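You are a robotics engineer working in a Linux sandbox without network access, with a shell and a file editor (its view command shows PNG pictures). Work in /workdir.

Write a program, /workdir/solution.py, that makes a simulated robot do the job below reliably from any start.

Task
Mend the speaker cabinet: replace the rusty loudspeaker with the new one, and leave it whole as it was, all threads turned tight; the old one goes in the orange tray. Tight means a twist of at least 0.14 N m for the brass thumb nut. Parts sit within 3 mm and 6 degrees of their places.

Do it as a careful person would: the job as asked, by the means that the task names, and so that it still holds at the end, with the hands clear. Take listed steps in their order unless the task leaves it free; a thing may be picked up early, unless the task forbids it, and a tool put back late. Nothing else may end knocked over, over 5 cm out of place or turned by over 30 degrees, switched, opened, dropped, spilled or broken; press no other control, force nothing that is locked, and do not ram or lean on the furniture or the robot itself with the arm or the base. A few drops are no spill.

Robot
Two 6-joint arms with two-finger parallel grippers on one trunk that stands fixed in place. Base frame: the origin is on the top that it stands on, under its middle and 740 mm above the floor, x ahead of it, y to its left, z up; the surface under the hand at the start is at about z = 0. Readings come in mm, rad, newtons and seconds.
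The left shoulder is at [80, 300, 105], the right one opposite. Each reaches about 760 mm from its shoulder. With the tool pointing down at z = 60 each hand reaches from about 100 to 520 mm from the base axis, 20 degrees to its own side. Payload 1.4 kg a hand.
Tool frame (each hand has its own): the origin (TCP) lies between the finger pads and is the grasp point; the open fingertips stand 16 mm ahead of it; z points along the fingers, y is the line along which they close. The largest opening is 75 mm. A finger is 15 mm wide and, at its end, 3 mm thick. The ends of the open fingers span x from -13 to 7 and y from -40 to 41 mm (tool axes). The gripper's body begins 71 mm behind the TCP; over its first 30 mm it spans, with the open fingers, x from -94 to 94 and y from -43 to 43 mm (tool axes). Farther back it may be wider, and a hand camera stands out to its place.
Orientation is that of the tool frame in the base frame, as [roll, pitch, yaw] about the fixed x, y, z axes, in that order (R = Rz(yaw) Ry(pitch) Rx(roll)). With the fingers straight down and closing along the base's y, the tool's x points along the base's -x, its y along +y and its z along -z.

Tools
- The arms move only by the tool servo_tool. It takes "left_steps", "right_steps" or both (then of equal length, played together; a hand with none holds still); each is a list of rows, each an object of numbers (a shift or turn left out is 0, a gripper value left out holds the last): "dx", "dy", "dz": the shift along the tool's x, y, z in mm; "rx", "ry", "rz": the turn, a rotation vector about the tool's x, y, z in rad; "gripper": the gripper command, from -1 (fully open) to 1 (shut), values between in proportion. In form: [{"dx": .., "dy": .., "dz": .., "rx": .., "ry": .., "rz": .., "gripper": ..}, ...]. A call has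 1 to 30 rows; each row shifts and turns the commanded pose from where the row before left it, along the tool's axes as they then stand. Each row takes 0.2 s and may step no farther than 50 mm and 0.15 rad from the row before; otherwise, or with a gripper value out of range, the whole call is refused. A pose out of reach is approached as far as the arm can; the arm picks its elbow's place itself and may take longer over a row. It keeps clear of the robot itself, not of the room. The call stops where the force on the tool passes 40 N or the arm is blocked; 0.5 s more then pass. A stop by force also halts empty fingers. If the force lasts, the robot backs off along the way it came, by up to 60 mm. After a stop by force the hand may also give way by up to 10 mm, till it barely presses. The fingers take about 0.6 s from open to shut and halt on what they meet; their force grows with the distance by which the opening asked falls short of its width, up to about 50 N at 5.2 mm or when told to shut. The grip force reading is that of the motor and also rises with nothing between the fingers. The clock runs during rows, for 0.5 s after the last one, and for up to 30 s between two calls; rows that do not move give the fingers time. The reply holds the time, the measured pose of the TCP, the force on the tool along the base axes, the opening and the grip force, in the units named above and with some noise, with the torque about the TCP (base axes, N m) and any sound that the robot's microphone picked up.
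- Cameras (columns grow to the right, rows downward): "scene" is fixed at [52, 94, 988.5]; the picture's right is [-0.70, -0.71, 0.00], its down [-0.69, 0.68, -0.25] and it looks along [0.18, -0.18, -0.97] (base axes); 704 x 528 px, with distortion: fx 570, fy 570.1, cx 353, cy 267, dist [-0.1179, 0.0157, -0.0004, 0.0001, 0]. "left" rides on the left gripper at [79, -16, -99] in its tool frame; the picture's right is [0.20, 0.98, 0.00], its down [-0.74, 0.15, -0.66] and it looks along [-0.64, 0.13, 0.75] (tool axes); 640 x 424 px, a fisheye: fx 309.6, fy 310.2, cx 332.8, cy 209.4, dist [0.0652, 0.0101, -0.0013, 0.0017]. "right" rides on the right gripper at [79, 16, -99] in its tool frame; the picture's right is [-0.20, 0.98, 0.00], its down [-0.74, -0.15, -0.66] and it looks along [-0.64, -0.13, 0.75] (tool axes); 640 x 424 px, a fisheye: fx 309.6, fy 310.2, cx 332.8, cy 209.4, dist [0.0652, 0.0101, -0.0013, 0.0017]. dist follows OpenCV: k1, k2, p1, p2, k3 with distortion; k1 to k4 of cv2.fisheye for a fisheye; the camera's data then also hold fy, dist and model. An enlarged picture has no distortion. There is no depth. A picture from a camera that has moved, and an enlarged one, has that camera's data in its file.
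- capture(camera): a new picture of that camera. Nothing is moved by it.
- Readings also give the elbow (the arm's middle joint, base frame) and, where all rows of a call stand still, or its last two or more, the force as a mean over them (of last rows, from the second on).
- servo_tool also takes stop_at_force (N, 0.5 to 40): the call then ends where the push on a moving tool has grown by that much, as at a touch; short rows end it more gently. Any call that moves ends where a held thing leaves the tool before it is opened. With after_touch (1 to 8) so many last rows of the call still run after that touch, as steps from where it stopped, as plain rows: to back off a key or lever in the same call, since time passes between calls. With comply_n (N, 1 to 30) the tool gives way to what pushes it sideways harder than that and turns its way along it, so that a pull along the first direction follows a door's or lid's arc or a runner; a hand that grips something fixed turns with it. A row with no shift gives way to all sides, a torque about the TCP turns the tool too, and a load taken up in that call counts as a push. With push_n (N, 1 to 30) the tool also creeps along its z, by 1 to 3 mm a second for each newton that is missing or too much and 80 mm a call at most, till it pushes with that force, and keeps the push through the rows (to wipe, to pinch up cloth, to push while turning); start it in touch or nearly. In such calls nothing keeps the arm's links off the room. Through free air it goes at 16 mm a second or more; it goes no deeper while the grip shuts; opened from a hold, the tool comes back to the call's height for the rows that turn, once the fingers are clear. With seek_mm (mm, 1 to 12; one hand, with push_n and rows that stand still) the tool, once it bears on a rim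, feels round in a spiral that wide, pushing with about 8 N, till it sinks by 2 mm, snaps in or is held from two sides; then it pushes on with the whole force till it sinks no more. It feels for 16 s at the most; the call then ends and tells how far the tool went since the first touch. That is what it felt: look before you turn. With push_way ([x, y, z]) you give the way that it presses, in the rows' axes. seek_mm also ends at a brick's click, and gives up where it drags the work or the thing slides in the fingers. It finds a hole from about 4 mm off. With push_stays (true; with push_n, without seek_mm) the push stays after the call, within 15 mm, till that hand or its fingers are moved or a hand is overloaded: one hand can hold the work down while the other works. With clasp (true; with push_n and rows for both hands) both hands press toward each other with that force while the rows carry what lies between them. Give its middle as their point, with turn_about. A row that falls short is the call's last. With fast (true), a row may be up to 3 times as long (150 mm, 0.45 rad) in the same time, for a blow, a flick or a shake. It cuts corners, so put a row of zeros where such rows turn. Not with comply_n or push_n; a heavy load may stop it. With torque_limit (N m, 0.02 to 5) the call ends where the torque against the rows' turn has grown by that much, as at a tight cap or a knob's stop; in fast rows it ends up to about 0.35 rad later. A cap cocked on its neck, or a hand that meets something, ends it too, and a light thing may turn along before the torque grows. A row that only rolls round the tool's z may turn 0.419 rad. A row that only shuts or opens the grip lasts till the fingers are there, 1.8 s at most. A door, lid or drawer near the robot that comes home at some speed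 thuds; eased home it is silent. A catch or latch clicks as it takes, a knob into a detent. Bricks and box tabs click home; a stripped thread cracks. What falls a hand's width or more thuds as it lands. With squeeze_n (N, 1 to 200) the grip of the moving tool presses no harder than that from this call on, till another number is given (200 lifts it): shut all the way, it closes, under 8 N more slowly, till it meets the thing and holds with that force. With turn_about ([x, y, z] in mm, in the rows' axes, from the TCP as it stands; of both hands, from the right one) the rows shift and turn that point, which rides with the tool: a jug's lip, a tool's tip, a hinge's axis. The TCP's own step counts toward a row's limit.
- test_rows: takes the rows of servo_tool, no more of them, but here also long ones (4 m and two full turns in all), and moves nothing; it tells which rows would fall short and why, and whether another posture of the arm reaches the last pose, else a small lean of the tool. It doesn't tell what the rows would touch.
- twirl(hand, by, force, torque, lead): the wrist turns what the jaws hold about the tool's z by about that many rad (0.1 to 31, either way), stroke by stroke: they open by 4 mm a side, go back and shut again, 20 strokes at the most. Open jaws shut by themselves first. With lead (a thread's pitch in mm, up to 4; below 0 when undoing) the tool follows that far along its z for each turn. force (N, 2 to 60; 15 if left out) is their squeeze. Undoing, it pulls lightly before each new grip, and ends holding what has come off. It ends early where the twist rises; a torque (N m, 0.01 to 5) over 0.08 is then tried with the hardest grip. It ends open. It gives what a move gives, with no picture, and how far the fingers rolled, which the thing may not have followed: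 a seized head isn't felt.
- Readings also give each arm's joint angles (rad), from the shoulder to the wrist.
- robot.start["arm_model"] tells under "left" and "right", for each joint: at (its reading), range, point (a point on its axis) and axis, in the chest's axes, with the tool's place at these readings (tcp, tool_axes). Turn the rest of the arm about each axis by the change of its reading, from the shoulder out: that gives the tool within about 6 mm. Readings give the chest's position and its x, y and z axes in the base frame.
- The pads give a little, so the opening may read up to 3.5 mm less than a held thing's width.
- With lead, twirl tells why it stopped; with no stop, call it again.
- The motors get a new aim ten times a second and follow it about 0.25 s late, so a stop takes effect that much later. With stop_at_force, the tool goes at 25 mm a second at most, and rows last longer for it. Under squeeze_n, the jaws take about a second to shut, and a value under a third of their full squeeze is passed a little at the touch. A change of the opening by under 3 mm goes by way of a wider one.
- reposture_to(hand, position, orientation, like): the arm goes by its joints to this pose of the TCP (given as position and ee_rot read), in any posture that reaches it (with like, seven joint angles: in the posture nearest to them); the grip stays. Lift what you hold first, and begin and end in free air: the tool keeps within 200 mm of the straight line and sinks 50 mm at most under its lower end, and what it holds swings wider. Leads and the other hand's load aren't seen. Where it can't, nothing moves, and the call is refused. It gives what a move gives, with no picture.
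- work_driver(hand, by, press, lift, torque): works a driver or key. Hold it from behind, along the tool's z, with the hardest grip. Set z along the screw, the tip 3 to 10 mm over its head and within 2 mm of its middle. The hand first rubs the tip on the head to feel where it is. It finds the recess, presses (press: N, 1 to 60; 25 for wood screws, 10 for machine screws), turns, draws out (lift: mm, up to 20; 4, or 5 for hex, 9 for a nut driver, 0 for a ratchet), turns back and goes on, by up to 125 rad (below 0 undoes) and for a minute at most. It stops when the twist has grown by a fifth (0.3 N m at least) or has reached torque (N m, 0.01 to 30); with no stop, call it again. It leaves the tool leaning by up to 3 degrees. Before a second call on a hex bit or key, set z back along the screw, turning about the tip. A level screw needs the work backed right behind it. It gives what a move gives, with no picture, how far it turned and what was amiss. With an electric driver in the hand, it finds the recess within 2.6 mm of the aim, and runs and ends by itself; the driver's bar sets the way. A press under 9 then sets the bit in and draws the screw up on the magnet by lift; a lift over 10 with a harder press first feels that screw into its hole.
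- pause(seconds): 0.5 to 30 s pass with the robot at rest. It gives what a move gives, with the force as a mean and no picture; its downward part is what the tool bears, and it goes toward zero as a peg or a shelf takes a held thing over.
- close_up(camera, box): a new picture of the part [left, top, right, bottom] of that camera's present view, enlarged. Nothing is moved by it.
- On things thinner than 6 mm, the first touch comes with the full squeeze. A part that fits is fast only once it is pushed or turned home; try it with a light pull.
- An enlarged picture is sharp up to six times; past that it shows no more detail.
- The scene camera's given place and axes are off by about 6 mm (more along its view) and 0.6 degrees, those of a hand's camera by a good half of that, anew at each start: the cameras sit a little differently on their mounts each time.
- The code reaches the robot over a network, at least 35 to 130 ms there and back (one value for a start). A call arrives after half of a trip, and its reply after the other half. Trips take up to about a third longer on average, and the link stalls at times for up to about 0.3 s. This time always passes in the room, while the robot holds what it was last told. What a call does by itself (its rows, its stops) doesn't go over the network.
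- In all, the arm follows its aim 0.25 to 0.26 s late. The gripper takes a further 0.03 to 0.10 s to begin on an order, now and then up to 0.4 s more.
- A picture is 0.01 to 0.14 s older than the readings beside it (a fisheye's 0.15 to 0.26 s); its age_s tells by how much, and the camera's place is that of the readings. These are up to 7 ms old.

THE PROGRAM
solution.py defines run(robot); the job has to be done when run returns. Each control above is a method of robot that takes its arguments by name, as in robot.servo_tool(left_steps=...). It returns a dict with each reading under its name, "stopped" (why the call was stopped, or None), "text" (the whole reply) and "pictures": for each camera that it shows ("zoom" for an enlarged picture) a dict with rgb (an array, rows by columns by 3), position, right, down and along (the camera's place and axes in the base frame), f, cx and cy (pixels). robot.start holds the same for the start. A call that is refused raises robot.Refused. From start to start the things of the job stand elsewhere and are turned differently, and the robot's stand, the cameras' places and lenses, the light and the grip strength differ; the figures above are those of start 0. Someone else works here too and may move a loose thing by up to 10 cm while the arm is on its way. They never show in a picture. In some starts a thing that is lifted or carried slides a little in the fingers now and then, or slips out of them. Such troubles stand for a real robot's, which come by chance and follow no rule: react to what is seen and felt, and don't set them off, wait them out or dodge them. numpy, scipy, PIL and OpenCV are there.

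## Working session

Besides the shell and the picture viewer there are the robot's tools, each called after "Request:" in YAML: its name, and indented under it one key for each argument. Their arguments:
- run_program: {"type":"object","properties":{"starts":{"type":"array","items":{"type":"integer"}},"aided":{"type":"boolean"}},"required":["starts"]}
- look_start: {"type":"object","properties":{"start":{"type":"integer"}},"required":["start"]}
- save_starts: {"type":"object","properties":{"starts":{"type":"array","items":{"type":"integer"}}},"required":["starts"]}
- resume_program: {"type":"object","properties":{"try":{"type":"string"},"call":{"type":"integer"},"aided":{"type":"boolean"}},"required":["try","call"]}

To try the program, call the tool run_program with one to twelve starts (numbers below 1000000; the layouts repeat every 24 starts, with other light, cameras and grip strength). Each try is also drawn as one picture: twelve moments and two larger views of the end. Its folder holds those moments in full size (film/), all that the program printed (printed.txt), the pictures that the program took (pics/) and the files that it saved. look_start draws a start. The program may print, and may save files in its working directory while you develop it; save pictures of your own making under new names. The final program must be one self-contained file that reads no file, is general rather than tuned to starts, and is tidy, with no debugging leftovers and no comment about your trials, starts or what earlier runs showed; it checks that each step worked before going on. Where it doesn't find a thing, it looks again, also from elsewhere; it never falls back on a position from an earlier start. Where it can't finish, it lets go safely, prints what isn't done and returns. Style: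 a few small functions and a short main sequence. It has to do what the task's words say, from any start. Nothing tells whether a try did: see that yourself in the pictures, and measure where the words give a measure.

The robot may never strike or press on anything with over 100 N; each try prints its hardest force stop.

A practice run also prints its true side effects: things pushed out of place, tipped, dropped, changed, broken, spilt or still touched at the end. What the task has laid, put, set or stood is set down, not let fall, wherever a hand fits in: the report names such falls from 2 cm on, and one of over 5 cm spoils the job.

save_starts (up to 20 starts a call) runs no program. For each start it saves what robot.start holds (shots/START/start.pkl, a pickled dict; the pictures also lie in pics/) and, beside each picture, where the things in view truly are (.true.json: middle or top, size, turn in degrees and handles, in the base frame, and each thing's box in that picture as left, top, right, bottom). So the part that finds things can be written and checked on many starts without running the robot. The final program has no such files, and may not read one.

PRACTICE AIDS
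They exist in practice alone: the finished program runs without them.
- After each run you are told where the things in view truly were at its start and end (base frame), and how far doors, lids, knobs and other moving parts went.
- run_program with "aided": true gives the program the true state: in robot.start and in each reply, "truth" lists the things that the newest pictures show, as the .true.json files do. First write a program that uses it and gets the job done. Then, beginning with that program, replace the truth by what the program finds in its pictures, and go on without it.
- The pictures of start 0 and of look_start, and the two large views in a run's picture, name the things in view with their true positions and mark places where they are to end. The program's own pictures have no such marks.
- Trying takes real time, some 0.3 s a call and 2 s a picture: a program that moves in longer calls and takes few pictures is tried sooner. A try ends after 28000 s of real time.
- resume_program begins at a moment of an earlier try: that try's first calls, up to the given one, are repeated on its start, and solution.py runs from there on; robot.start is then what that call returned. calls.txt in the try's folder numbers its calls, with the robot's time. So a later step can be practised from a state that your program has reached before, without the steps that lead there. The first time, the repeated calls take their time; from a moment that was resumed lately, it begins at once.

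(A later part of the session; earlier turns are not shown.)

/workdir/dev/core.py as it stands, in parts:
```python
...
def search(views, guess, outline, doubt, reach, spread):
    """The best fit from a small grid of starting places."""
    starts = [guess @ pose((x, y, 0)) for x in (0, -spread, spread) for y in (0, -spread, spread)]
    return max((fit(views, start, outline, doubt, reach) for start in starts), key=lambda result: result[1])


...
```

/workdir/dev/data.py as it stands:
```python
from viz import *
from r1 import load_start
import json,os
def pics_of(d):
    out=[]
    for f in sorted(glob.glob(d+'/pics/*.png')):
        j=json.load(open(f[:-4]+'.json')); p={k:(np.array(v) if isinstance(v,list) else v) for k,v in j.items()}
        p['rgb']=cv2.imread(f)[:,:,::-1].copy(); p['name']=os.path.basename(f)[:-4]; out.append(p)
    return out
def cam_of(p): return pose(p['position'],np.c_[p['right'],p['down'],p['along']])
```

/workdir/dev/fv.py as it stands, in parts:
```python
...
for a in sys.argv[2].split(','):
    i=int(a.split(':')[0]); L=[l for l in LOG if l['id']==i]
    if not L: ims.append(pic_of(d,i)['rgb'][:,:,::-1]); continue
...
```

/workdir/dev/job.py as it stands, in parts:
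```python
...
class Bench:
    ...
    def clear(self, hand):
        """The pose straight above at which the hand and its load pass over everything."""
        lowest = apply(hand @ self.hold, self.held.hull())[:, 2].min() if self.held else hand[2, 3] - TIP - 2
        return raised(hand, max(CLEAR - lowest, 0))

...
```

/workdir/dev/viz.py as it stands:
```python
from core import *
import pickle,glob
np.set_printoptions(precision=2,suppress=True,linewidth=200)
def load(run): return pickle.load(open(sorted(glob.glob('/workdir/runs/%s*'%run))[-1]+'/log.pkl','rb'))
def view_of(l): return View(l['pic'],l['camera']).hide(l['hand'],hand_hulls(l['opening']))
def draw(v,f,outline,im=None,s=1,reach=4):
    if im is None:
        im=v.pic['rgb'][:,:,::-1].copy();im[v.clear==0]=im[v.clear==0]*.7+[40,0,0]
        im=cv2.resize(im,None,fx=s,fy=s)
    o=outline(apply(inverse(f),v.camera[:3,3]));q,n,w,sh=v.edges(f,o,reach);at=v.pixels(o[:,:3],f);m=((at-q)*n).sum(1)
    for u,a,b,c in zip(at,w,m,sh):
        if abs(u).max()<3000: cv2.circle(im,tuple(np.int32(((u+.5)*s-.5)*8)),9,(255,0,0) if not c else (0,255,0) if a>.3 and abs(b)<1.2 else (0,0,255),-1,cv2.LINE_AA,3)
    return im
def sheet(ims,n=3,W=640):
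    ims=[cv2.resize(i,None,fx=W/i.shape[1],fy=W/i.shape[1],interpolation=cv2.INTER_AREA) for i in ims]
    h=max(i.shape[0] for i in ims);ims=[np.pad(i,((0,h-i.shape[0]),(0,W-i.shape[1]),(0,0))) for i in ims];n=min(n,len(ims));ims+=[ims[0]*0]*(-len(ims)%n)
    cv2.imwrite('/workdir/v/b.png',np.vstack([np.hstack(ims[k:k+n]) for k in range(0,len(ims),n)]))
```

```bash
cd /workdir/runs; cat 023_start4/trace.txt | cut -c1-220 | head -60; echo; grep -n "choose_grasp\|wall\|!\|=====\|parking" 023_start15/trace.txt | cut -c1-220
```

```text
   0.0    0  ===== survey
   0.0    0  > survey
   2.4    1   < travel [ 250.  -330.   160.   157.1] = None [-1.3 -2.2  0. ] 
   5.1    4   < travel [ 200.  -230.   165.  -151.4] = None [ 0.3  1.4 -0.4] 
   7.3    7   < travel [ 290.  -250.   155.  -174.3] = None [0.4 0.5 0.9] 
  11.4   10   < travel [ 366.7 -159.5  150.  -174.7] = None [ 0.47 -1.16  0.4 ] 0.97
  14.3   12   < travel [ 366.7  -79.5  155.  -134.6] = None [-0.84  1.74 -0.6 ] 0.82
  16.9   14   < travel [ 396.7  -89.5  115.  -106. ] = None [-0.34 -2.26  0.4 ] 0.84
  19.8   16   < travel [ 396.7 -139.5  115.   -71.6] = None [-0.84  1.64  0.8 ] 0.81
  25.4   18   < travel [ 396.7 -119.5  115.   145.2] = None [ 0.37 -1.36 -1.7 ] 0.88
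  29.0   20   < travel [ 416.7 -149.5  110.  -151.8] = None [ 0.46  2.14 -0.7 ] 0.85
  29.0   21   < calibrate  [ 415.9 -119.8    1.7  -86.3] =  [-0.01 -0.61  0.21  2.72 -0.9   4.33] [11.45 -5.52 -6.48] [ 410.4 -122.3    0.   -90.4] miss 1.17 mount [-3.54 -0.96  8.34] [0.82, 0.82, 0.82, 0.82, 0.82, 0.82,
  29.0   21   > find new
  34.5   23    < travel [ 260.2 -358.5  150.   163.7] = None [-1.51  0.46  1.9 ] 
  34.5   24    < spot new  260 = False [0.0, 0.36, 0.41] None 
  36.2   25    < travel [ 221.6 -344.   150.   164.7] = None [-1.2   0.68  0.01] 
  36.2   26    < spot new  260 = False [0.0, 0.48] None 
  38.7   27    < travel [ 270.3 -235.   150.  -162.8] = None [ 1.96 -1.3  -0.37] 
  38.7   28    < spot new  260 = False [0.0, 0.38] None 
  41.2   29    < travel [ 196.9 -127.7  150.  -128.4] = None [-1.18 -0.5   1.84] 
  41.2   30    < spot new  260 = False [0.01] None 
  44.9   31    < travel [ 318.4 -357.1  150.   167.5] = None [-0.11  0.58 -2.26] 
  44.9   32    < spot new  260 = False [0.0, 0.34] None 
  46.7   33    < travel [ 246.5 -348.3  150.   165.5] = None [-1.57  0.03  1.86] 
  46.7   34    < spot new  260 = False [0.0] None 
  50.0   35    < travel [ 375.4 -202.5  150.  -162.8] = None [ 1.23 -0.7  -0.99] 
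  50.0   36    < spot cabinet  0 = True [0.84] [ 410.1 -123.5   -1.1  -90.3] true [410.0, -122.0, 36.0] -91.0 tilt 0
  50.0   36    < spot new  260 = False [0.16] None 
  52.9   37    < travel [ 265.2  -41.5  150.  -128.4] = None [1.8  0.92 0.2 ] 
  52.9   38    < spot new  260 = False [0.0, 0.37, 0.46] None 
  52.9   38   ! find the new loudspeaker wasn't found
  52.9   38  ! survey the new loudspeaker wasn't found
  57.2   40  < travel [ 250. -250.  150.  180.] = None [-0.97  0.75  0.39] 
  57.2   40  end fmax 4.72122865364515 real 85 cpu 7

1:   0.0    0  ===== survey
33:  48.9   37  < survey = None wall -440.0 green [0.08 0.23]
34:  48.9   37  ===== take_off nut -60.0
75: 206.4  150  < parking nut = Place[ 140.  -104.     0.  -116.3] 
80: 210.9  153  < choose_grasp nut Place[ 140.  -104.     0.  -116.3] = [  0.   -0.   17.5 -22.5] lean 0.00 room 25
100: 240.7  184  ===== take_off nut 60.0
138: 395.3  291  < parking nut = Place[ 356.  -240.     0.  -116.8] 
143: 400.1  294  < choose_grasp nut Place[ 356.  -240.     0.  -116.8] = [  0.   -0.   17.5 -45. ] lean 0.00 room 25
162: 429.2  325  ===== park bar
163: 429.2  325  < parking bar = Place[ 388.  -312.     0.  -173.6] 
168: 434.3  328  < choose_grasp bar Place[ 388.  -312.     0.  -173.6] = [ 0.  -0.  17.5 -0. ] lean 0.00 room 24
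188: 463.8  359  ===== bring rusty Place[0. 0. 4. 0.]
193: 469.1  362  < choose_grasp rusty Place[0. 0. 4. 0.] = [  0.  -0.  37. -45.] lean 0.00 room 25
218: 498.6  393  ===== bring new Place[ 0.   0.  12.1  0. ]
222: 505.9  396  ! choose_grasp there is no room to take the new loudspeaker
```

```bash
cd /workdir/dev; python3 fv.py 023_start3 147:0,149:0,202:0,144:0,153:0,162:1 640 45
```

```text
147 [('nut', np.float64(0.57), [243.6, -52.2, 63.2]), ('nut', np.float64(0.57), [243.6, -52.2, 63.2]), ('nut', np.float64(0.76), [248.1, -170.1, 63.2])]
149 [('nut', np.float64(0.46), [243.4, -52.0, 63.2]), ('nut', np.float64(0.46), [243.4, -52.0, 63.2]), ('nut', np.float64(0.75), [247.7, -170.2, 63.2])]
202 [('nut', np.float64(0.55), [242.5, -52.0, 63.2]), ('nut', np.float64(0.55), [242.5, -52.0, 63.2]), ('nut', np.float64(0.78), [247.7, -169.7, 63.2])]
144 [('cab', np.float64(0.84), [248.0, -112.6, 0.4]), ('nut', np.float64(0.66), [244.2, -52.0, 63.2]), ('nut', np.float64(0.66), [244.2, -52.0, 63.2]), ('nut', np.float64(0.33), [208.7, -6.1, 63.2])]
153 [('cab', np.float64(0.84), [246.9, -111.3, 0.0]), ('nut', np.float64(0.71), [242.6, -51.1, 63.2])]Traceback (most recent call last):
  File "/workdir/dev/fv.py", line 14, in <module>
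    if not L: ims.append(pic_of(d,i)['rgb'][:,:,::-1]); continue
                         ~~~~~~^^^^^
  File "/workdir/dev/fv.py", line 9, in pic_of
    f=FILES[CALLS.index(i)]; j=json.load(open(f[:-4]+'.json')); p={k:(np.array(v) if isinstance(v,list) else v) for k,v in j.items()}
            ~~~~~~~~~~~^^^
ValueError: 162 is not in list
```

View /workdir/v/b.png

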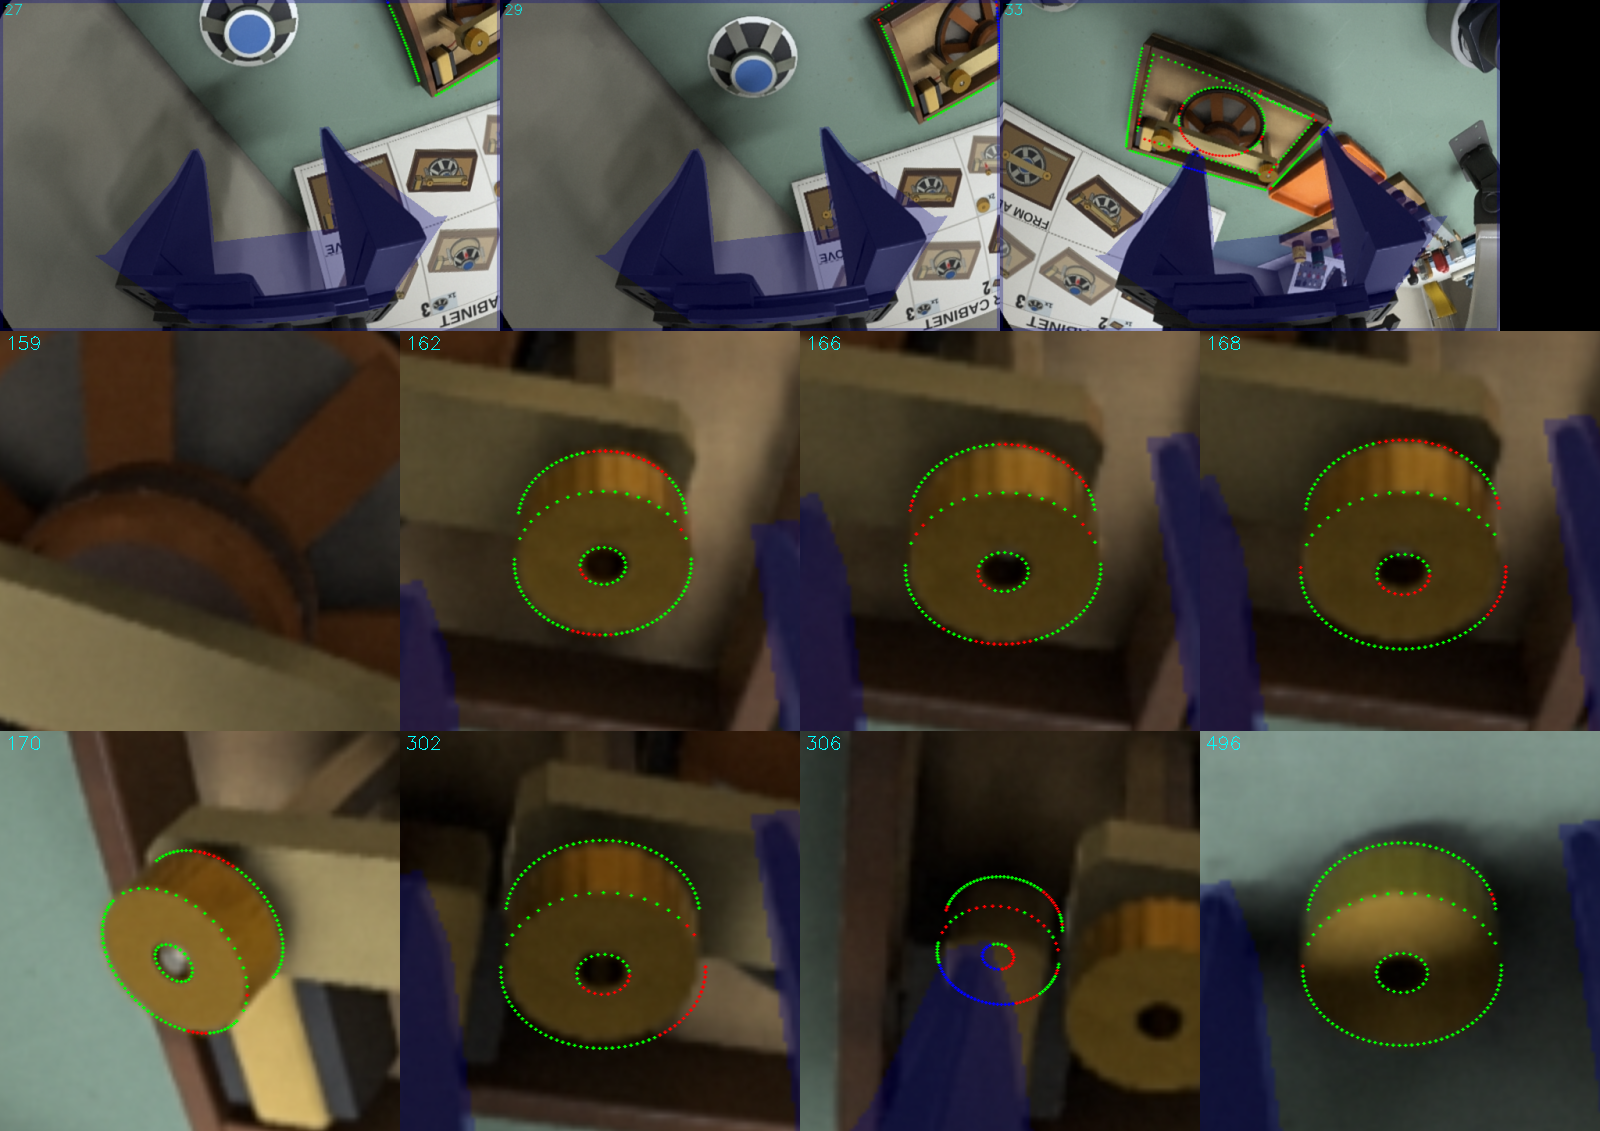

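```bash
cd /workdir/dev; python3 fv.py 023_start3 147:0,149:0,202:0,144:1,153:1,47:1 480 45
```

```text
147 [('nut', np.float64(0.57), [243.6, -52.2, 63.2]), ('nut', np.float64(0.57), [243.6, -52.2, 63.2]), ('nut', np.float64(0.76), [248.1, -170.1, 63.2])]
149 [('nut', np.float64(0.46), [243.4, -52.0, 63.2]), ('nut', np.float64(0.46), [243.4, -52.0, 63.2]), ('nut', np.float64(0.75), [247.7, -170.2, 63.2])]
202 [('nut', np.float64(0.55), [242.5, -52.0, 63.2]), ('nut', np.float64(0.55), [242.5, -52.0, 63.2]), ('nut', np.float64(0.78), [247.7, -169.7, 63.2])]
144 [('cab', np.float64(0.84), [248.0, -112.6, 0.4]), ('nut', np.float64(0.66), [244.2, -52.0, 63.2]), ('nut', np.float64(0.66), [244.2, -52.0, 63.2]), ('nut', np.float64(0.33), [208.7, -6.1, 63.2])]
153 [('cab', np.float64(0.84), [246.9, -111.3, 0.0]), ('nut', np.float64(0.71), [242.6, -51.1, 63.2])]Traceback (most recent call last):
  File "/workdir/dev/fv.py", line 14, in <module>
    if not L: ims.append(pic_of(d,i)['rgb'][:,:,::-1]); continue
                         ~~~~~~^^^^^
  File "/workdir/dev/fv.py", line 9, in pic_of
    f=FILES[CALLS.index(i)]; j=json.load(open(f[:-4]+'.json')); p={k:(np.array(v) if isinstance(v,list) else v) for k,v in j.items()}
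            ~~~~~~~~~~~^^^
ValueError: 47 is not in list
```

View /workdir/v/b.png

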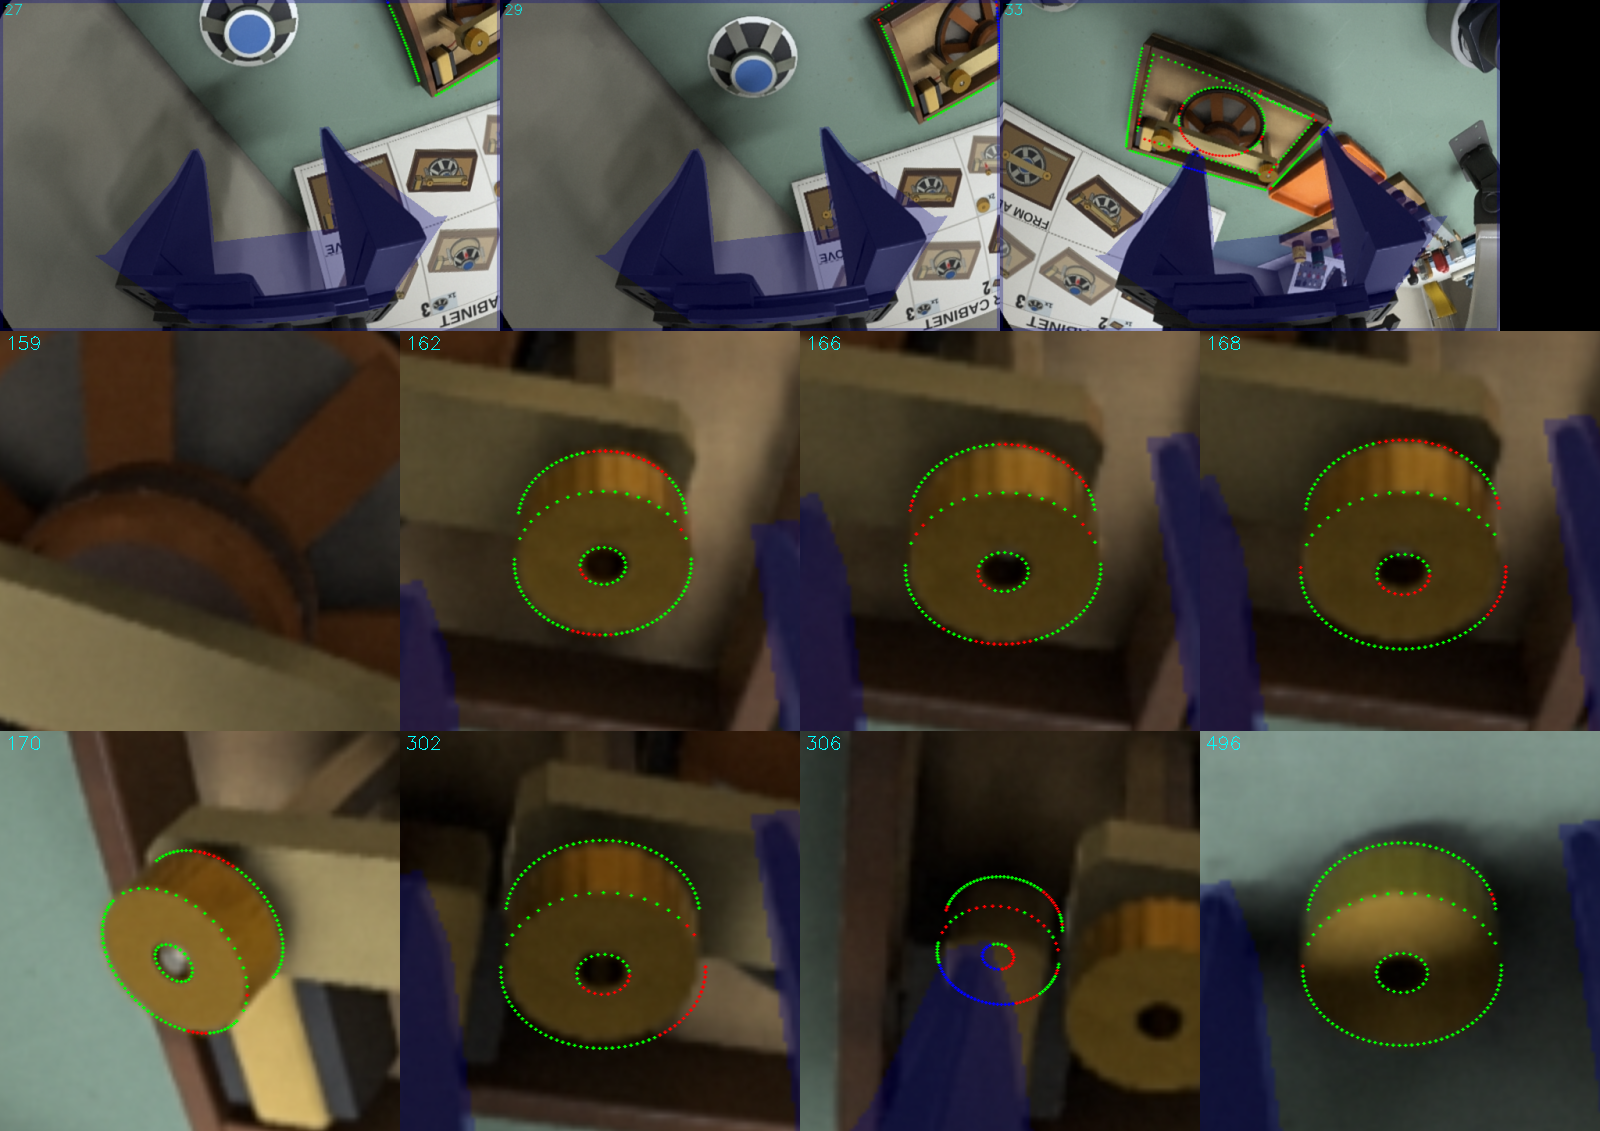

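```bash
cd /workdir/dev; rm ../v/b.png; sed -i "s/^    i=int(a.split(':')\[0\]); L=\[l for l in LOG if l\['id'\]==i\]/    i=int(a.split(':')[0]); i=max(c for c in CALLS if c<=i); L=[l for l in LOG if l['id']==i]/" fv.py; python3 fv.py 023_start3 147:0,149:0,202:0,144:1,153:1,49:1 480 45
```

```text
147 [('nut', np.float64(0.57), [243.6, -52.2, 63.2]), ('nut', np.float64(0.57), [243.6, -52.2, 63.2]), ('nut', np.float64(0.76), [248.1, -170.1, 63.2])]
149 [('nut', np.float64(0.46), [243.4, -52.0, 63.2]), ('nut', np.float64(0.46), [243.4, -52.0, 63.2]), ('nut', np.float64(0.75), [247.7, -170.2, 63.2])]
202 [('nut', np.float64(0.55), [242.5, -52.0, 63.2]), ('nut', np.float64(0.55), [242.5, -52.0, 63.2]), ('nut', np.float64(0.78), [247.7, -169.7, 63.2])]
144 [('cab', np.float64(0.84), [248.0, -112.6, 0.4]), ('nut', np.float64(0.66), [244.2, -52.0, 63.2]), ('nut', np.float64(0.66), [244.2, -52.0, 63.2]), ('nut', np.float64(0.33), [208.7, -6.1, 63.2])]
153 [('cab', np.float64(0.84), [246.9, -111.3, 0.0]), ('nut', np.float64(0.71), [242.6, -51.1, 63.2])]
48 [('cab', np.float64(0.83), [246.2, -110.8, -0.3]), ('nut', np.float64(0.83), [242.3, -51.1, 57.5])]
```

View /workdir/v/b.png

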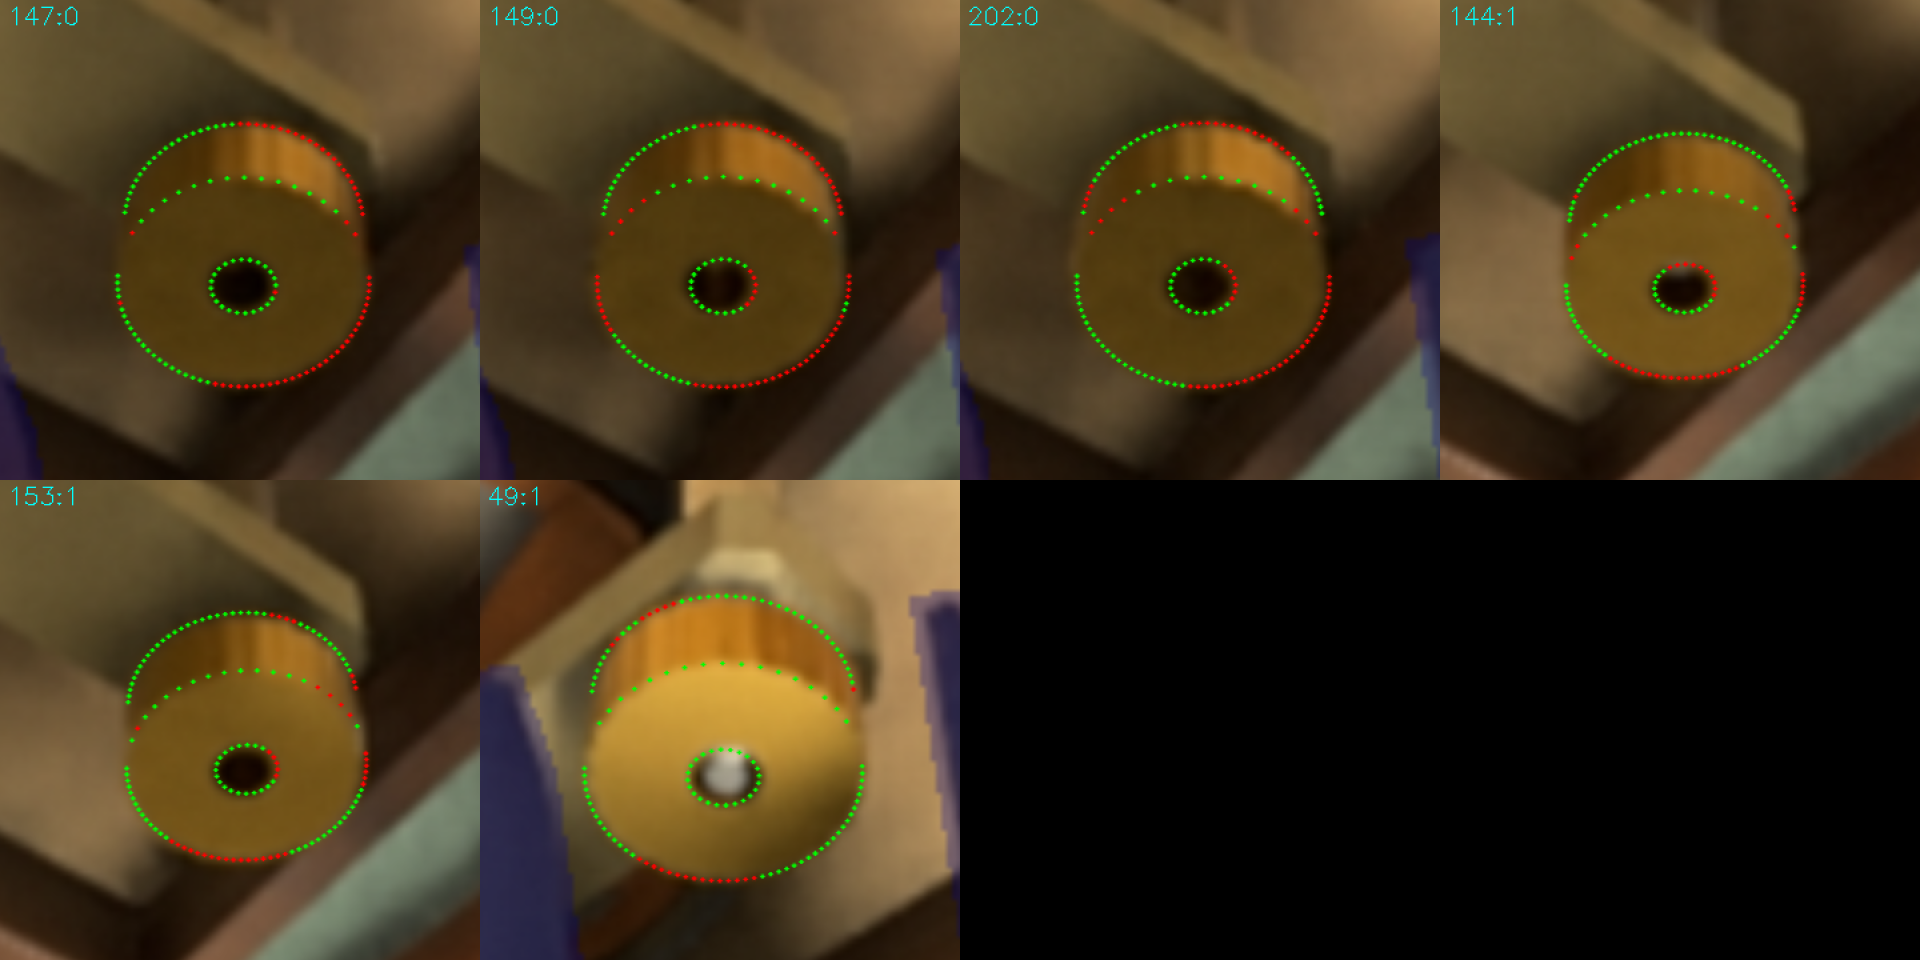

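```bash
cd /workdir/runs; for s in 1 5 7; do echo == $s; awk '/===== take_off nut 60/{f=1} f&&/take_nut|!|lower/{print} /===== park/{f=0}' 023_start$s/trace.txt | sed 's/\[[0-9., ]*\] \[.*\] true/ true/' | cut -c1-150; done
```

```text
== 1
 247.8  195  < take_nut nut 60.0 -1.4 50 = 60.64  true [326.0, -412.0, 64.0] -88.0 tilt 0
 256.9  202  < take_nut nut 60.0 -1.4 30 = 60.77  true [326.0, -412.0, 65.0] 73.0 tilt 0
 265.2  208  < take_nut nut 60.0 -1.4 30 = 61.67  true [326.0, -412.0, 65.0] -127.0 tilt 0
 275.1  216  < take_nut nut 60.0 -1.4 30 = 61.64  true [326.0, -412.0, 65.0] 33.0 tilt 0
 283.3  222  < take_nut nut 60.0 -1.4 50 = 61.76  true [326.0, -412.0, 66.0] -167.0 tilt 0
 292.0  228  < take_nut nut 60.0 -1.4 30 = 62.41  true [326.0, -412.0, 66.0] -8.0 tilt 0
 300.2  234  < take_nut nut 60.0 -1.4 30 = 62.69  true [326.0, -412.0, 67.0] 153.0 tilt 0
 308.5  240  < take_nut nut 60.0 -1.4 30 = 63.17  true [326.0, -412.0, 67.0] -48.0 tilt 0
 317.3  247  < take_nut nut 60.0 -1.4 50 = 63.28  true [326.0, -412.0, 67.0] 112.0 tilt 0
 326.1  253  < take_nut nut 60.0 -1.4 30 = 63.96  true [326.0, -412.0, 68.0] -88.0 tilt 0
 334.2  259  < take_nut nut 60.0 -1.4 30 = 64.26  true [326.0, -412.0, 68.0] 72.0 tilt 0
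 354.5  277   lower [ 2.6 -2.   1.4]-11.1 [ 2.6 -1.3  0.6]0.9 [ 2.1 -1.7 -0.9]10.7
 357.6  280  ! pick the thumb nut doesn't come up
 371.7  294  < take_nut nut 60.0 -1.4 50 = 63.59  true [329.0, -415.0, 68.0] -127.0 tilt 0
 380.8  301  < take_nut nut 60.0 -1.4 30 = 64.66  true [329.0, -415.0, 69.0] 33.0 tilt 0
 389.2  307  < take_nut nut 60.0 -1.4 30 = 65.03  true [329.0, -415.0, 69.0] -167.0 tilt 0
 396.6  312  < take_nut nut 60.0 -1.4 30 = 65.1  true [329.0, -416.0, 69.0] -7.0 tilt 0
 405.0  318  < take_nut nut 60.0 -1.4 50 = 65.31  true [329.0, -415.0, 69.0] 153.0 tilt 1
 435.4  347   lower [-0.6 -0.1 11.9]0.9 [ 1.1 -0.1  8.9]0.4 [-0.2  1.1  6.1]0.7 [-0.3 -0.8  3.3]0.8 [-0.4 -0.4  0.3]4.4 [ 0.5  0.6 -0.6]12.3
== 5
 275.1  202  < take_nut nut 60.0 -1.4 50 = 59.68  true [378.0, -457.0, 64.0] -78.0 tilt 0
 284.1  208  < take_nut nut 60.0 -1.4 30 = 60.31  true [378.0, -457.0, 65.0] 82.0 tilt 0
 294.3  215  < take_nut nut 60.0 -1.4 30 = 60.32  true [378.0, -457.0, 65.0] -117.0 tilt 0
 304.4  222  < take_nut nut 60.0 -1.4 30 = 61.14  true [378.0, -457.0, 65.0] 41.0 tilt 0
 313.3  228  < take_nut nut 60.0 -1.4 50 = 61.34  true [378.0, -457.0, 66.0] -159.0 tilt 0
 321.3  233  < take_nut nut 60.0 -1.4 30 = 62.03  true [379.0, -457.0, 66.0] 1.0 tilt 0
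 330.3  239  < take_nut nut 60.0 -1.4 30 = 62.32  true [379.0, -457.0, 66.0] 160.0 tilt 0
 339.2  245  < take_nut nut 60.0 -1.4 30 = 62.85  true [379.0, -457.0, 67.0] -41.0 tilt 0
 348.0  251  < take_nut nut 60.0 -1.4 50 = 62.96  true [379.0, -457.0, 67.0] 119.0 tilt 0
 356.8  257  < take_nut nut 60.0 -1.4 30 = 63.16  true [379.0, -457.0, 68.0] -81.0 tilt 0
 366.1  263  < take_nut nut 60.0 -1.4 30 = 63.74  true [379.0, -457.0, 68.0] 78.0 tilt 0
 375.9  270  < take_nut nut 60.0 -1.4 30 = 64.05  true [379.0, -457.0, 68.0] -122.0 tilt 0
 399.1  290   lower [ 1.8 -2.   1.9]-5.5 [ 2.1 -0.9  0.8]1.4 [ 1.9 -0.5 -1. ]10.3
 402.5  293  ! pick the thumb nut doesn't come up
 419.2  307  < take_nut nut 60.0 -1.4 50 = 64.49  true [382.0, -460.0, 69.0] 39.0 tilt 0
 428.0  313  < take_nut nut 60.0 -1.4 30 = 65.02  true [382.0, -460.0, 69.0] -161.0 tilt 0
 437.9  320  < take_nut nut 60.0 -1.4 30 = 65.26  true [382.0, -460.0, 69.0] -1.0 tilt 1
 446.8  326  < take_nut nut 60.0 -1.4 30 = 65.11  true [382.0, -460.0, 69.0] 157.0 tilt 0
 455.6  332  < take_nut nut 60.0 -1.4 50 = 65.38  true [382.0, -460.0, 70.0] -42.0 tilt 0
 491.0  363   lower [ 0.4 -1.1 12.2]1.5 [ 0.   0.1 10.7]0.4 [-0.4  0.8  5.1]0.7 [0.2 1.2 4.2]0.1 [ 0.9 -0.2  1.3]0.9 [ 1. -0.  0.]12.3
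== 7
 248.7  196  < take_nut nut 60.0 -1.4 50 = 59.85  true [268.0, -415.0, 64.0] -81.0 tilt 0
 258.2  203  < take_nut nut 60.0 -1.4 30 = 60.73  true [268.0, -415.0, 65.0] 79.0 tilt 0
 266.3  208  < take_nut nut 60.0 -1.4 30 = 60.96  true [268.0, -415.0, 65.0] -120.0 tilt 0
 275.1  214  < take_nut nut 60.0 -1.4 30 = 61.27  true [268.0, -415.0, 65.0] 36.0 tilt 0
 284.0  221  < take_nut nut 60.0 -1.4 50 = 61.7  true [268.0, -415.0, 66.0] -165.0 tilt 0
 292.7  227  < take_nut nut 60.0 -1.4 30 = 61.78  true [268.0, -415.0, 66.0] -5.0 tilt 0
 301.1  233  < take_nut nut 60.0 -1.4 30 = 62.48  true [268.0, -415.0, 66.0] 154.0 tilt 0
 309.9  239  < take_nut nut 60.0 -1.4 30 = 62.88  true [268.0, -415.0, 67.0] -47.0 tilt 0
 318.9  246  < take_nut nut 60.0 -1.4 50 = 63.43  true [267.0, -415.0, 67.0] 113.0 tilt 0
 326.8  251  < take_nut nut 60.0 -1.4 30 = 64.05  true [267.0, -415.0, 68.0] -86.0 tilt 0
 336.1  258  < take_nut nut 60.0 -1.4 30 = 64.48  true [267.0, -415.0, 68.0] 72.0 tilt 0
 344.4  264  < take_nut nut 60.0 -1.4 30 = 64.42  true [267.0, -415.0, 68.0] -128.0 tilt 0
 365.4  283   lower [ 1.5 -2.5 -0.2]3.9 [ 1.4 -1.1 -1.3]19.5
 368.6  286  ! pick the thumb nut doesn't come up
 382.4  299  < take_nut nut 60.0 -1.4 50 = 64.8  true [269.0, -420.0, 69.0] 34.0 tilt 0
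 390.0  304  < take_nut nut 60.0 -1.4 30 = 65.46  true [269.0, -420.0, 69.0] -167.0 tilt 0
 398.5  310  < take_nut nut 60.0 -1.4 30 = 65.6  true [269.0, -419.0, 69.0] -8.0 tilt 0
 408.7  318  < take_nut nut 60.0 -1.4 30 = 65.2  true [270.0, -420.0, 69.0] 152.0 tilt 0
 416.9  324  < take_nut nut 60.0 -1.4 50 = 65.42  true [269.0, -420.0, 69.0] -48.0 tilt 0
 448.2  355   lower [-1.4 -0.2 12.4]1.0 [-1.9  0.2  9.3]3.2 [-0.3 -0.3  7. ]1.4 [ 0.3 -0.9  3.6]4.1 [0.8 0.4 0.4]3.9 [ 0.  -0.2 -1.6]10.9
```

```bash
cd /workdir/dev; cat data.py | head -60; cat r1.py | head -50; sed -n 215,225p ../runs/023_start15/trace.txt | cut -c1-200
```

```text
from viz import *
from r1 import load_start
import json,os
def pics_of(d):
    out=[]
    for f in sorted(glob.glob(d+'/pics/*.png')):
        j=json.load(open(f[:-4]+'.json')); p={k:(np.array(v) if isinstance(v,list) else v) for k,v in j.items()}
        p['rgb']=cv2.imread(f)[:,:,::-1].copy(); p['name']=os.path.basename(f)[:-4]; out.append(p)
    return out
def cam_of(p): return pose(p['position'],np.c_[p['right'],p['down'],p['along']])
from viz import *
import json
class R: pass
def load_start(s):
    r=R(); r.start=pickle.load(open(f'/workdir/shots/{s}/start.pkl','rb'))
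    T={}
    for f in glob.glob(f'/workdir/shots/{s}/pics/*.true.json'):
        for x in json.load(open(f))['things']: T.setdefault(x['name'],x)
    return r,T
if __name__=='__main__':
    r,T=load_start(0); arm=Arm(r); print(arm.limits, arm.pivots)
    for lean in (0,.1,.2,.3,.45):
        out=[]
        for z in (20,45,70,90,110,130,160):
            rr=[q for q in range(60,620,4) if arm.slack(hanging((60+q,-300,z),0,lean))>0.03]
            out.append((z,min(rr),max(rr)) if rr else None)
        print(lean,out)
    for s in range(24):
        r,T=load_start(s); arm=Arm(r)
        c=T['speaker cabinet']; cab=flat((*c['centre'][:2],0),np.radians(c['yaw'])); line_=f"{s} j1 {arm.pivots[0,:2]} cab {c['centre'][:2]} {c['yaw']} "
        for x in (-60,60):
            p=apply(cab,(x,0,0)); o=p[:2]-arm.pivots[0,:2]; b=np.arctan2(o[1],o[0]); line_+=f"| r {np.hypot(*o):.0f} "
            for z in (76,93):
                ok=[a for a in np.arange(-2,2.01,.1) if arm.slack(hanging((*p[:2],z),b+a))>0.02]
                line_+=f"{min(ok):.1f}..{max(ok):.1f} " if ok else 'none '
        t=T.get('orange tray',{}).get('top'); n=T.get('new loudspeaker',{}).get('centre')
        print(line_,'tray',t,'new',n)
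 494.5  388   > let_go
 498.6  392  < spot tray  = True [1.0] [280.9  98.5   3.9 -89.4] true [285.0, 97.0, 13.0] -90.0 tilt 0
 498.6  393  < spot rusty  = True [0.84] [ 279.4   96.7    7.6 -134.1] true [283.0, 96.0, 23.0] -135.0 tilt 0
 498.6  393  ===== bring new Place[ 0.   0.  12.1  0. ]
 498.6  393  > find new
 505.9  395   < travel [ 245.7 -300.4  115.   179.9] = None [0.16 0.83 1.24] 
 505.9  396   < spot new  150 = True [0.82] [ 238.8 -375.3    0.8  -21.4] true [238.0, -372.0, 19.0] 159.0 tilt 0
 505.9  396  ! choose_grasp there is no room to take the new loudspeaker
 509.9  398  < travel [ 250. -250.  150.  180.] = None [-1.15 -0.7   0.37] 
 509.9  398  end fmax 17.168575945604807 real 491 cpu 17
```

```bash
cd /workdir/runs; for d in 022_start0 023_start*; do echo == $d; python3 - $d <<'E'
import re,sys
L=open(sys.argv[1]+'/trace.txt').read().split('\n'); cur=[]
def flush():
    if cur: print(cur[0][0],len(cur),' '.join('%.1f'%c[1] for c in cur))
    cur.clear()
for l in L:
    m=re.search(r'take_nut nut (\S+) (\S+) \d+ = ([\d.]+) \[[^]]*\] \[([^]]*)\] \[([^]]*)\]',l)
    if m: cur.append(((m[1],m[2]),float(m[3])))
    elif '=====' in l or '!' in l: flush()
flush()
E
done; cat ../dev/viz.py | head -40
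```

```text
== 022_start0
('-60.0', '-1.4') 19 58.0 58.1 58.5 58.9 59.1 59.4 60.0 60.1 60.8 61.4 61.3 61.9 63.1 62.4 63.3 63.4 63.2 63.6 63.4
('60.0', '-1.4') 15 60.2 59.4 59.9 60.1 60.6 61.1 61.2 62.0 62.0 62.4 62.6 63.2 63.4 63.8 64.6
('-60.0', '1.4') 15 62.8 62.3 62.4 62.3 61.7 61.2 60.8 60.5 60.4 59.9 59.7 58.8 58.7 58.6 58.0
('60.0', '1.4') 15 62.6 61.9 61.4 61.5 61.4 61.1 60.9 60.5 60.5 60.1 59.9 59.6 58.9 58.3 58.2
== 023_start1
('-60.0', '-1.4') 15 57.2 57.4 58.0 58.8 59.1 59.4 59.7 59.9 60.6 60.7 61.2 61.5 62.1 62.3 62.6
('60.0', '-1.4') 11 60.6 60.8 61.7 61.6 61.8 62.4 62.7 63.2 63.3 64.0 64.3
('60.0', '-1.4') 5 63.6 64.7 65.0 65.1 65.3
('-60.0', '1.4') 15 63.4 62.2 62.0 61.7 61.4 60.9 60.6 60.5 60.0 59.6 59.1 58.5 58.5 58.1 57.7
('60.0', '1.4') 15 62.2 62.8 62.2 61.8 61.1 60.7 60.5 60.4 59.8 59.8 59.4 58.9 58.8 58.1 57.6
== 023_start15
('-60.0', '-1.4') 15 59.5 58.1 58.8 59.5 61.3 59.3 60.9 60.0 62.0 62.2 63.0 62.7 64.8 62.7 65.2
('60.0', '-1.4') 15 59.2 60.3 60.4 60.8 60.6 61.6 62.0 62.2 62.5 62.0 63.4 63.7 64.2 64.6 64.9
== 023_start2
('-60.0', '-1.4') 15 57.0 57.7 58.2 58.2 58.5 59.2 59.2 59.6 59.9 60.2 60.8 61.0 61.4 62.1 62.1
('60.0', '-1.4') 11 60.3 60.7 61.5 61.5 61.9 62.4 62.8 63.5 63.7 64.2 64.4
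('60.0', '-1.4') 5 64.1 65.1 65.6 65.7 65.6
('-60.0', '1.4') 15 62.8 63.2 62.9 62.4 61.1 61.4 60.3 60.1 59.4 60.6 59.1 58.5 57.8 57.7 56.9
('60.0', '1.4') 15 62.4 62.5 63.2 62.3 62.6 61.8 61.7 60.4 61.0 60.4 59.5 59.5 58.5 58.4 58.6
== 023_start22
('-60.0', '-1.4') 16 57.2 57.8 58.1 58.3 58.9 59.0 59.2 59.6 60.5 60.2 60.9 61.3 61.5 61.7 62.0 61.9
('60.0', '-1.4') 13 59.9 60.3 60.4 60.9 61.5 61.7 62.0 62.1 62.8 63.0 63.5 63.7 64.3
('60.0', '-1.4') 5 63.9 64.5 64.5 64.7 64.5
('-60.0', '1.4') 15 62.5 62.6 62.3 61.9 61.7 61.1 60.6 60.5 59.8 59.6 59.2 58.7 58.1 57.9 57.5
('60.0', '1.4') 15 63.0 62.7 62.5 61.9 62.1 61.8 60.8 60.7 60.7 60.0 60.0 59.4 58.7 58.6 58.0
== 023_start3
('-60.0', '-1.4') 15 57.8 58.8 58.8 59.0 59.1 60.2 60.0 60.1 60.8 61.4 61.8 62.0 62.9 62.7 62.5
('-60.0', '-1.4') 6 62.5 63.2 63.2 63.3 63.0 63.1
('-60.0', '-1.4') 5 62.7 63.0 63.6 62.7 63.4
('-60.0', '-1.4') 5 62.7 63.7 63.3 63.0 63.3
('-60.0', '-1.4') 5 62.6 63.4 63.1 63.5 62.7
('-60.0', '-1.4') 6 62.4 63.6 63.1 63.4 63.1 63.0
('-60.0', '-1.4') 6 62.0 63.1 63.0 63.7 62.9 62.9
('-60.0', '-1.4') 5 63.0 63.8 62.7 63.5 63.1
== 023_start4
== 023_start5
('-60.0', '-1.4') 17 57.2 57.5 57.7 57.8 58.4 58.8 59.4 59.5 60.0 60.4 60.6 60.9 61.5 61.5 62.2 62.3 62.3
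('60.0', '-1.4') 12 59.7 60.3 60.3 61.1 61.3 62.0 62.3 62.9 63.0 63.2 63.7 64.0
('60.0', '-1.4') 5 64.5 65.0 65.3 65.1 65.4
('-60.0', '1.4') 15 63.0 62.6 63.5 62.3 62.6 62.5 61.1 60.9 62.0 61.5 61.4 61.4 61.2 59.5 59.7
('60.0', '1.4') 15 63.3 63.2 61.7 61.5 61.8 60.3 60.6 60.5 60.6 60.2 59.4 59.2 58.7 58.0 58.2
== 023_start7
('-60.0', '-1.4') 16 57.3 57.5 57.7 58.1 58.4 59.1 59.4 59.6 60.4 60.5 60.5 61.2 61.7 61.8 62.1 62.3
('60.0', '-1.4') 12 59.9 60.7 61.0 61.3 61.7 61.8 62.5 62.9 63.4 64.0 64.5 64.4
('60.0', '-1.4') 5 64.8 65.5 65.6 65.2 65.4
('-60.0', '1.4') 15 62.3 62.3 62.8 62.0 61.4 60.7 60.6 60.1 59.3 59.6 58.8 58.3 57.8 58.1 57.1
('60.0', '1.4') 15 63.0 62.9 62.4 62.5 60.9 61.8 61.5 60.4 60.7 61.0 60.5 60.3 59.7 58.3 58.6
from core import *
import pickle,glob
np.set_printoptions(precision=2,suppress=True,linewidth=200)
def load(run): return pickle.load(open(sorted(glob.glob('/workdir/runs/%s*'%run))[-1]+'/log.pkl','rb'))
def view_of(l): return View(l['pic'],l['camera']).hide(l['hand'],hand_hulls(l['opening']))
def draw(v,f,outline,im=None,s=1,reach=4):
    if im is None:
        im=v.pic['rgb'][:,:,::-1].copy();im[v.clear==0]=im[v.clear==0]*.7+[40,0,0]
        im=cv2.resize(im,None,fx=s,fy=s)
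    o=outline(apply(inverse(f),v.camera[:3,3]));q,n,w,sh=v.edges(f,o,reach);at=v.pixels(o[:,:3],f);m=((at-q)*n).sum(1)
    for u,a,b,c in zip(at,w,m,sh):
        if abs(u).max()<3000: cv2.circle(im,tuple(np.int32(((u+.5)*s-.5)*8)),9,(255,0,0) if not c else (0,255,0) if a>.3 and abs(b)<1.2 else (0,0,255),-1,cv2.LINE_AA,3)
    return im
def sheet(ims,n=3,W=640):
    ims=[cv2.resize(i,None,fx=W/i.shape[1],fy=W/i.shape[1],interpolation=cv2.INTER_AREA) for i in ims]
    h=max(i.shape[0] for i in ims);ims=[np.pad(i,((0,h-i.shape[0]),(0,W-i.shape[1]),(0,0))) for i in ims];n=min(n,len(ims));ims+=[ims[0]*0]*(-len(ims)%n)
    cv2.imwrite('/workdir/v/b.png',np.vstack([np.hstack(ims[k:k+n]) for k in range(0,len(ims),n)]))
```

```bash
cd /workdir/dev; rm ../v/b.png; python3 fv.py 023_start1 208:0,240:0,60:0,700:0 960; grep take_nut ../runs/023_start1/trace.txt | sed -n '1,4p;16,19p;33,35p;48,50p' | cut -c1-200
```

```text
203 [('cab', np.float64(0.83), [253.0, -157.7, -0.1]), ('nut', np.float64(0.8), [226.5, -210.6, 60.8])]
240 [('cab', np.float64(0.83), [252.5, -157.4, 0.0]), ('nut', np.float64(0.86), [225.7, -210.0, 62.6])]
55 [('cab', np.float64(0.78), [253.5, -156.2, 0.3]), ('nut', np.float64(0.75), [280.1, -102.7, 58.3])]
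396 [('new', np.float64(0.82), [238.8, -375.3, 0.8])]
  76.1   56  < take_nut nut -60.0 -1.4 50 = 57.16 [0.9, 0.84] [-60.52  -0.05  73.9 ] [ 325.7 -348.5   -0.5  -88.1] true [320.0, -292.0, 64.0] -88.0 tilt 0
  86.0   64  < take_nut nut -60.0 -1.4 30 = 57.39 [0.9, 0.84] [-59.92   0.47  74.34] [ 324.1 -346.4   -0.1  -88.5] true [320.0, -292.0, 65.0] 72.0 tilt 0
  95.9   72  < take_nut nut -60.0 -1.4 30 = 58.01 [0.93, 0.84] [-60.47  -0.05  75.96] [ 324.5 -348.4    0.7  -89.3] true [320.0, -292.0, 65.0] -128.0 tilt 0
 106.4   81  < take_nut nut -60.0 -1.4 30 = 58.82 [0.9, 0.8] [-60.31   0.05  76.4 ] [ 325.1 -348.6    0.   -89.1] true [320.0, -292.0, 65.0] 32.0 tilt 0
 247.8  195  < take_nut nut 60.0 -1.4 50 = 60.64 [0.89, 0.76] [60.51 -0.03 77.72] [ 326.5 -349.1   -0.2  -88.2] true [326.0, -412.0, 64.0] -88.0 tilt 0
 256.9  202  < take_nut nut 60.0 -1.4 30 = 60.77 [0.91, 0.76] [59.8   0.28 78.42] [ 327.3 -349.6    0.4  -89. ] true [326.0, -412.0, 65.0] 73.0 tilt 0
 265.2  208  < take_nut nut 60.0 -1.4 30 = 61.67 [0.89, 0.75] [60.87 -0.03 78.5 ] [ 328.1 -348.7   -0.3  -89.5] true [326.0, -412.0, 65.0] -127.0 tilt 0
 275.1  216  < take_nut nut 60.0 -1.4 30 = 61.64 [0.89, 0.8] [59.55  0.25 79.6 ] [ 327.8 -349.7    0.1  -89.2] true [326.0, -412.0, 65.0] 33.0 tilt 0
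 654.8  581  < take_nut nut -60.0 1.4 30 = 62.23 [0.89, 0.67] [-59.45  -0.8   79.71] [ 330.3 -351.8    0.6  -86. ] true [322.0, -296.0, 69.0] 77.0 tilt 0
 663.6  587  < take_nut nut -60.0 1.4 30 = 62.03 [0.89, 0.68] [-59.02  -0.64  79.32] [ 329.8 -351.5    0.7  -86.3] true [322.0, -296.0, 68.0] -82.0 tilt 0
 671.8  593  < take_nut nut -60.0 1.4 30 = 61.69 [0.91, 0.72] [-59.55   0.3   80.12] [ 329.7 -351.4    0.2  -86. ] true [322.0, -296.0, 68.0] 118.0 tilt 0
 828.3  730  < take_nut nut 60.0 1.4 30 = 62.79 [0.87, 0.77] [59.91 -0.19 80.12] [ 328.7 -352.5    0.3  -86.2] true [329.0, -415.0, 69.0] 108.0 tilt 0
 836.1  735  < take_nut nut 60.0 1.4 30 = 62.16 [0.86, 0.78] [59.76 -0.04 80.3 ] [ 328.9 -351.8    0.5  -86.1] true [329.0, -415.0, 68.0] -52.0 tilt 0
 844.6  741  < take_nut nut 60.0 1.4 30 = 61.78 [0.87, 0.78] [60.37 -0.23 79.7 ] [ 328.8 -352.6    0.5  -86.5] true [329.0, -415.0, 68.0] 151.0 tilt 0
```

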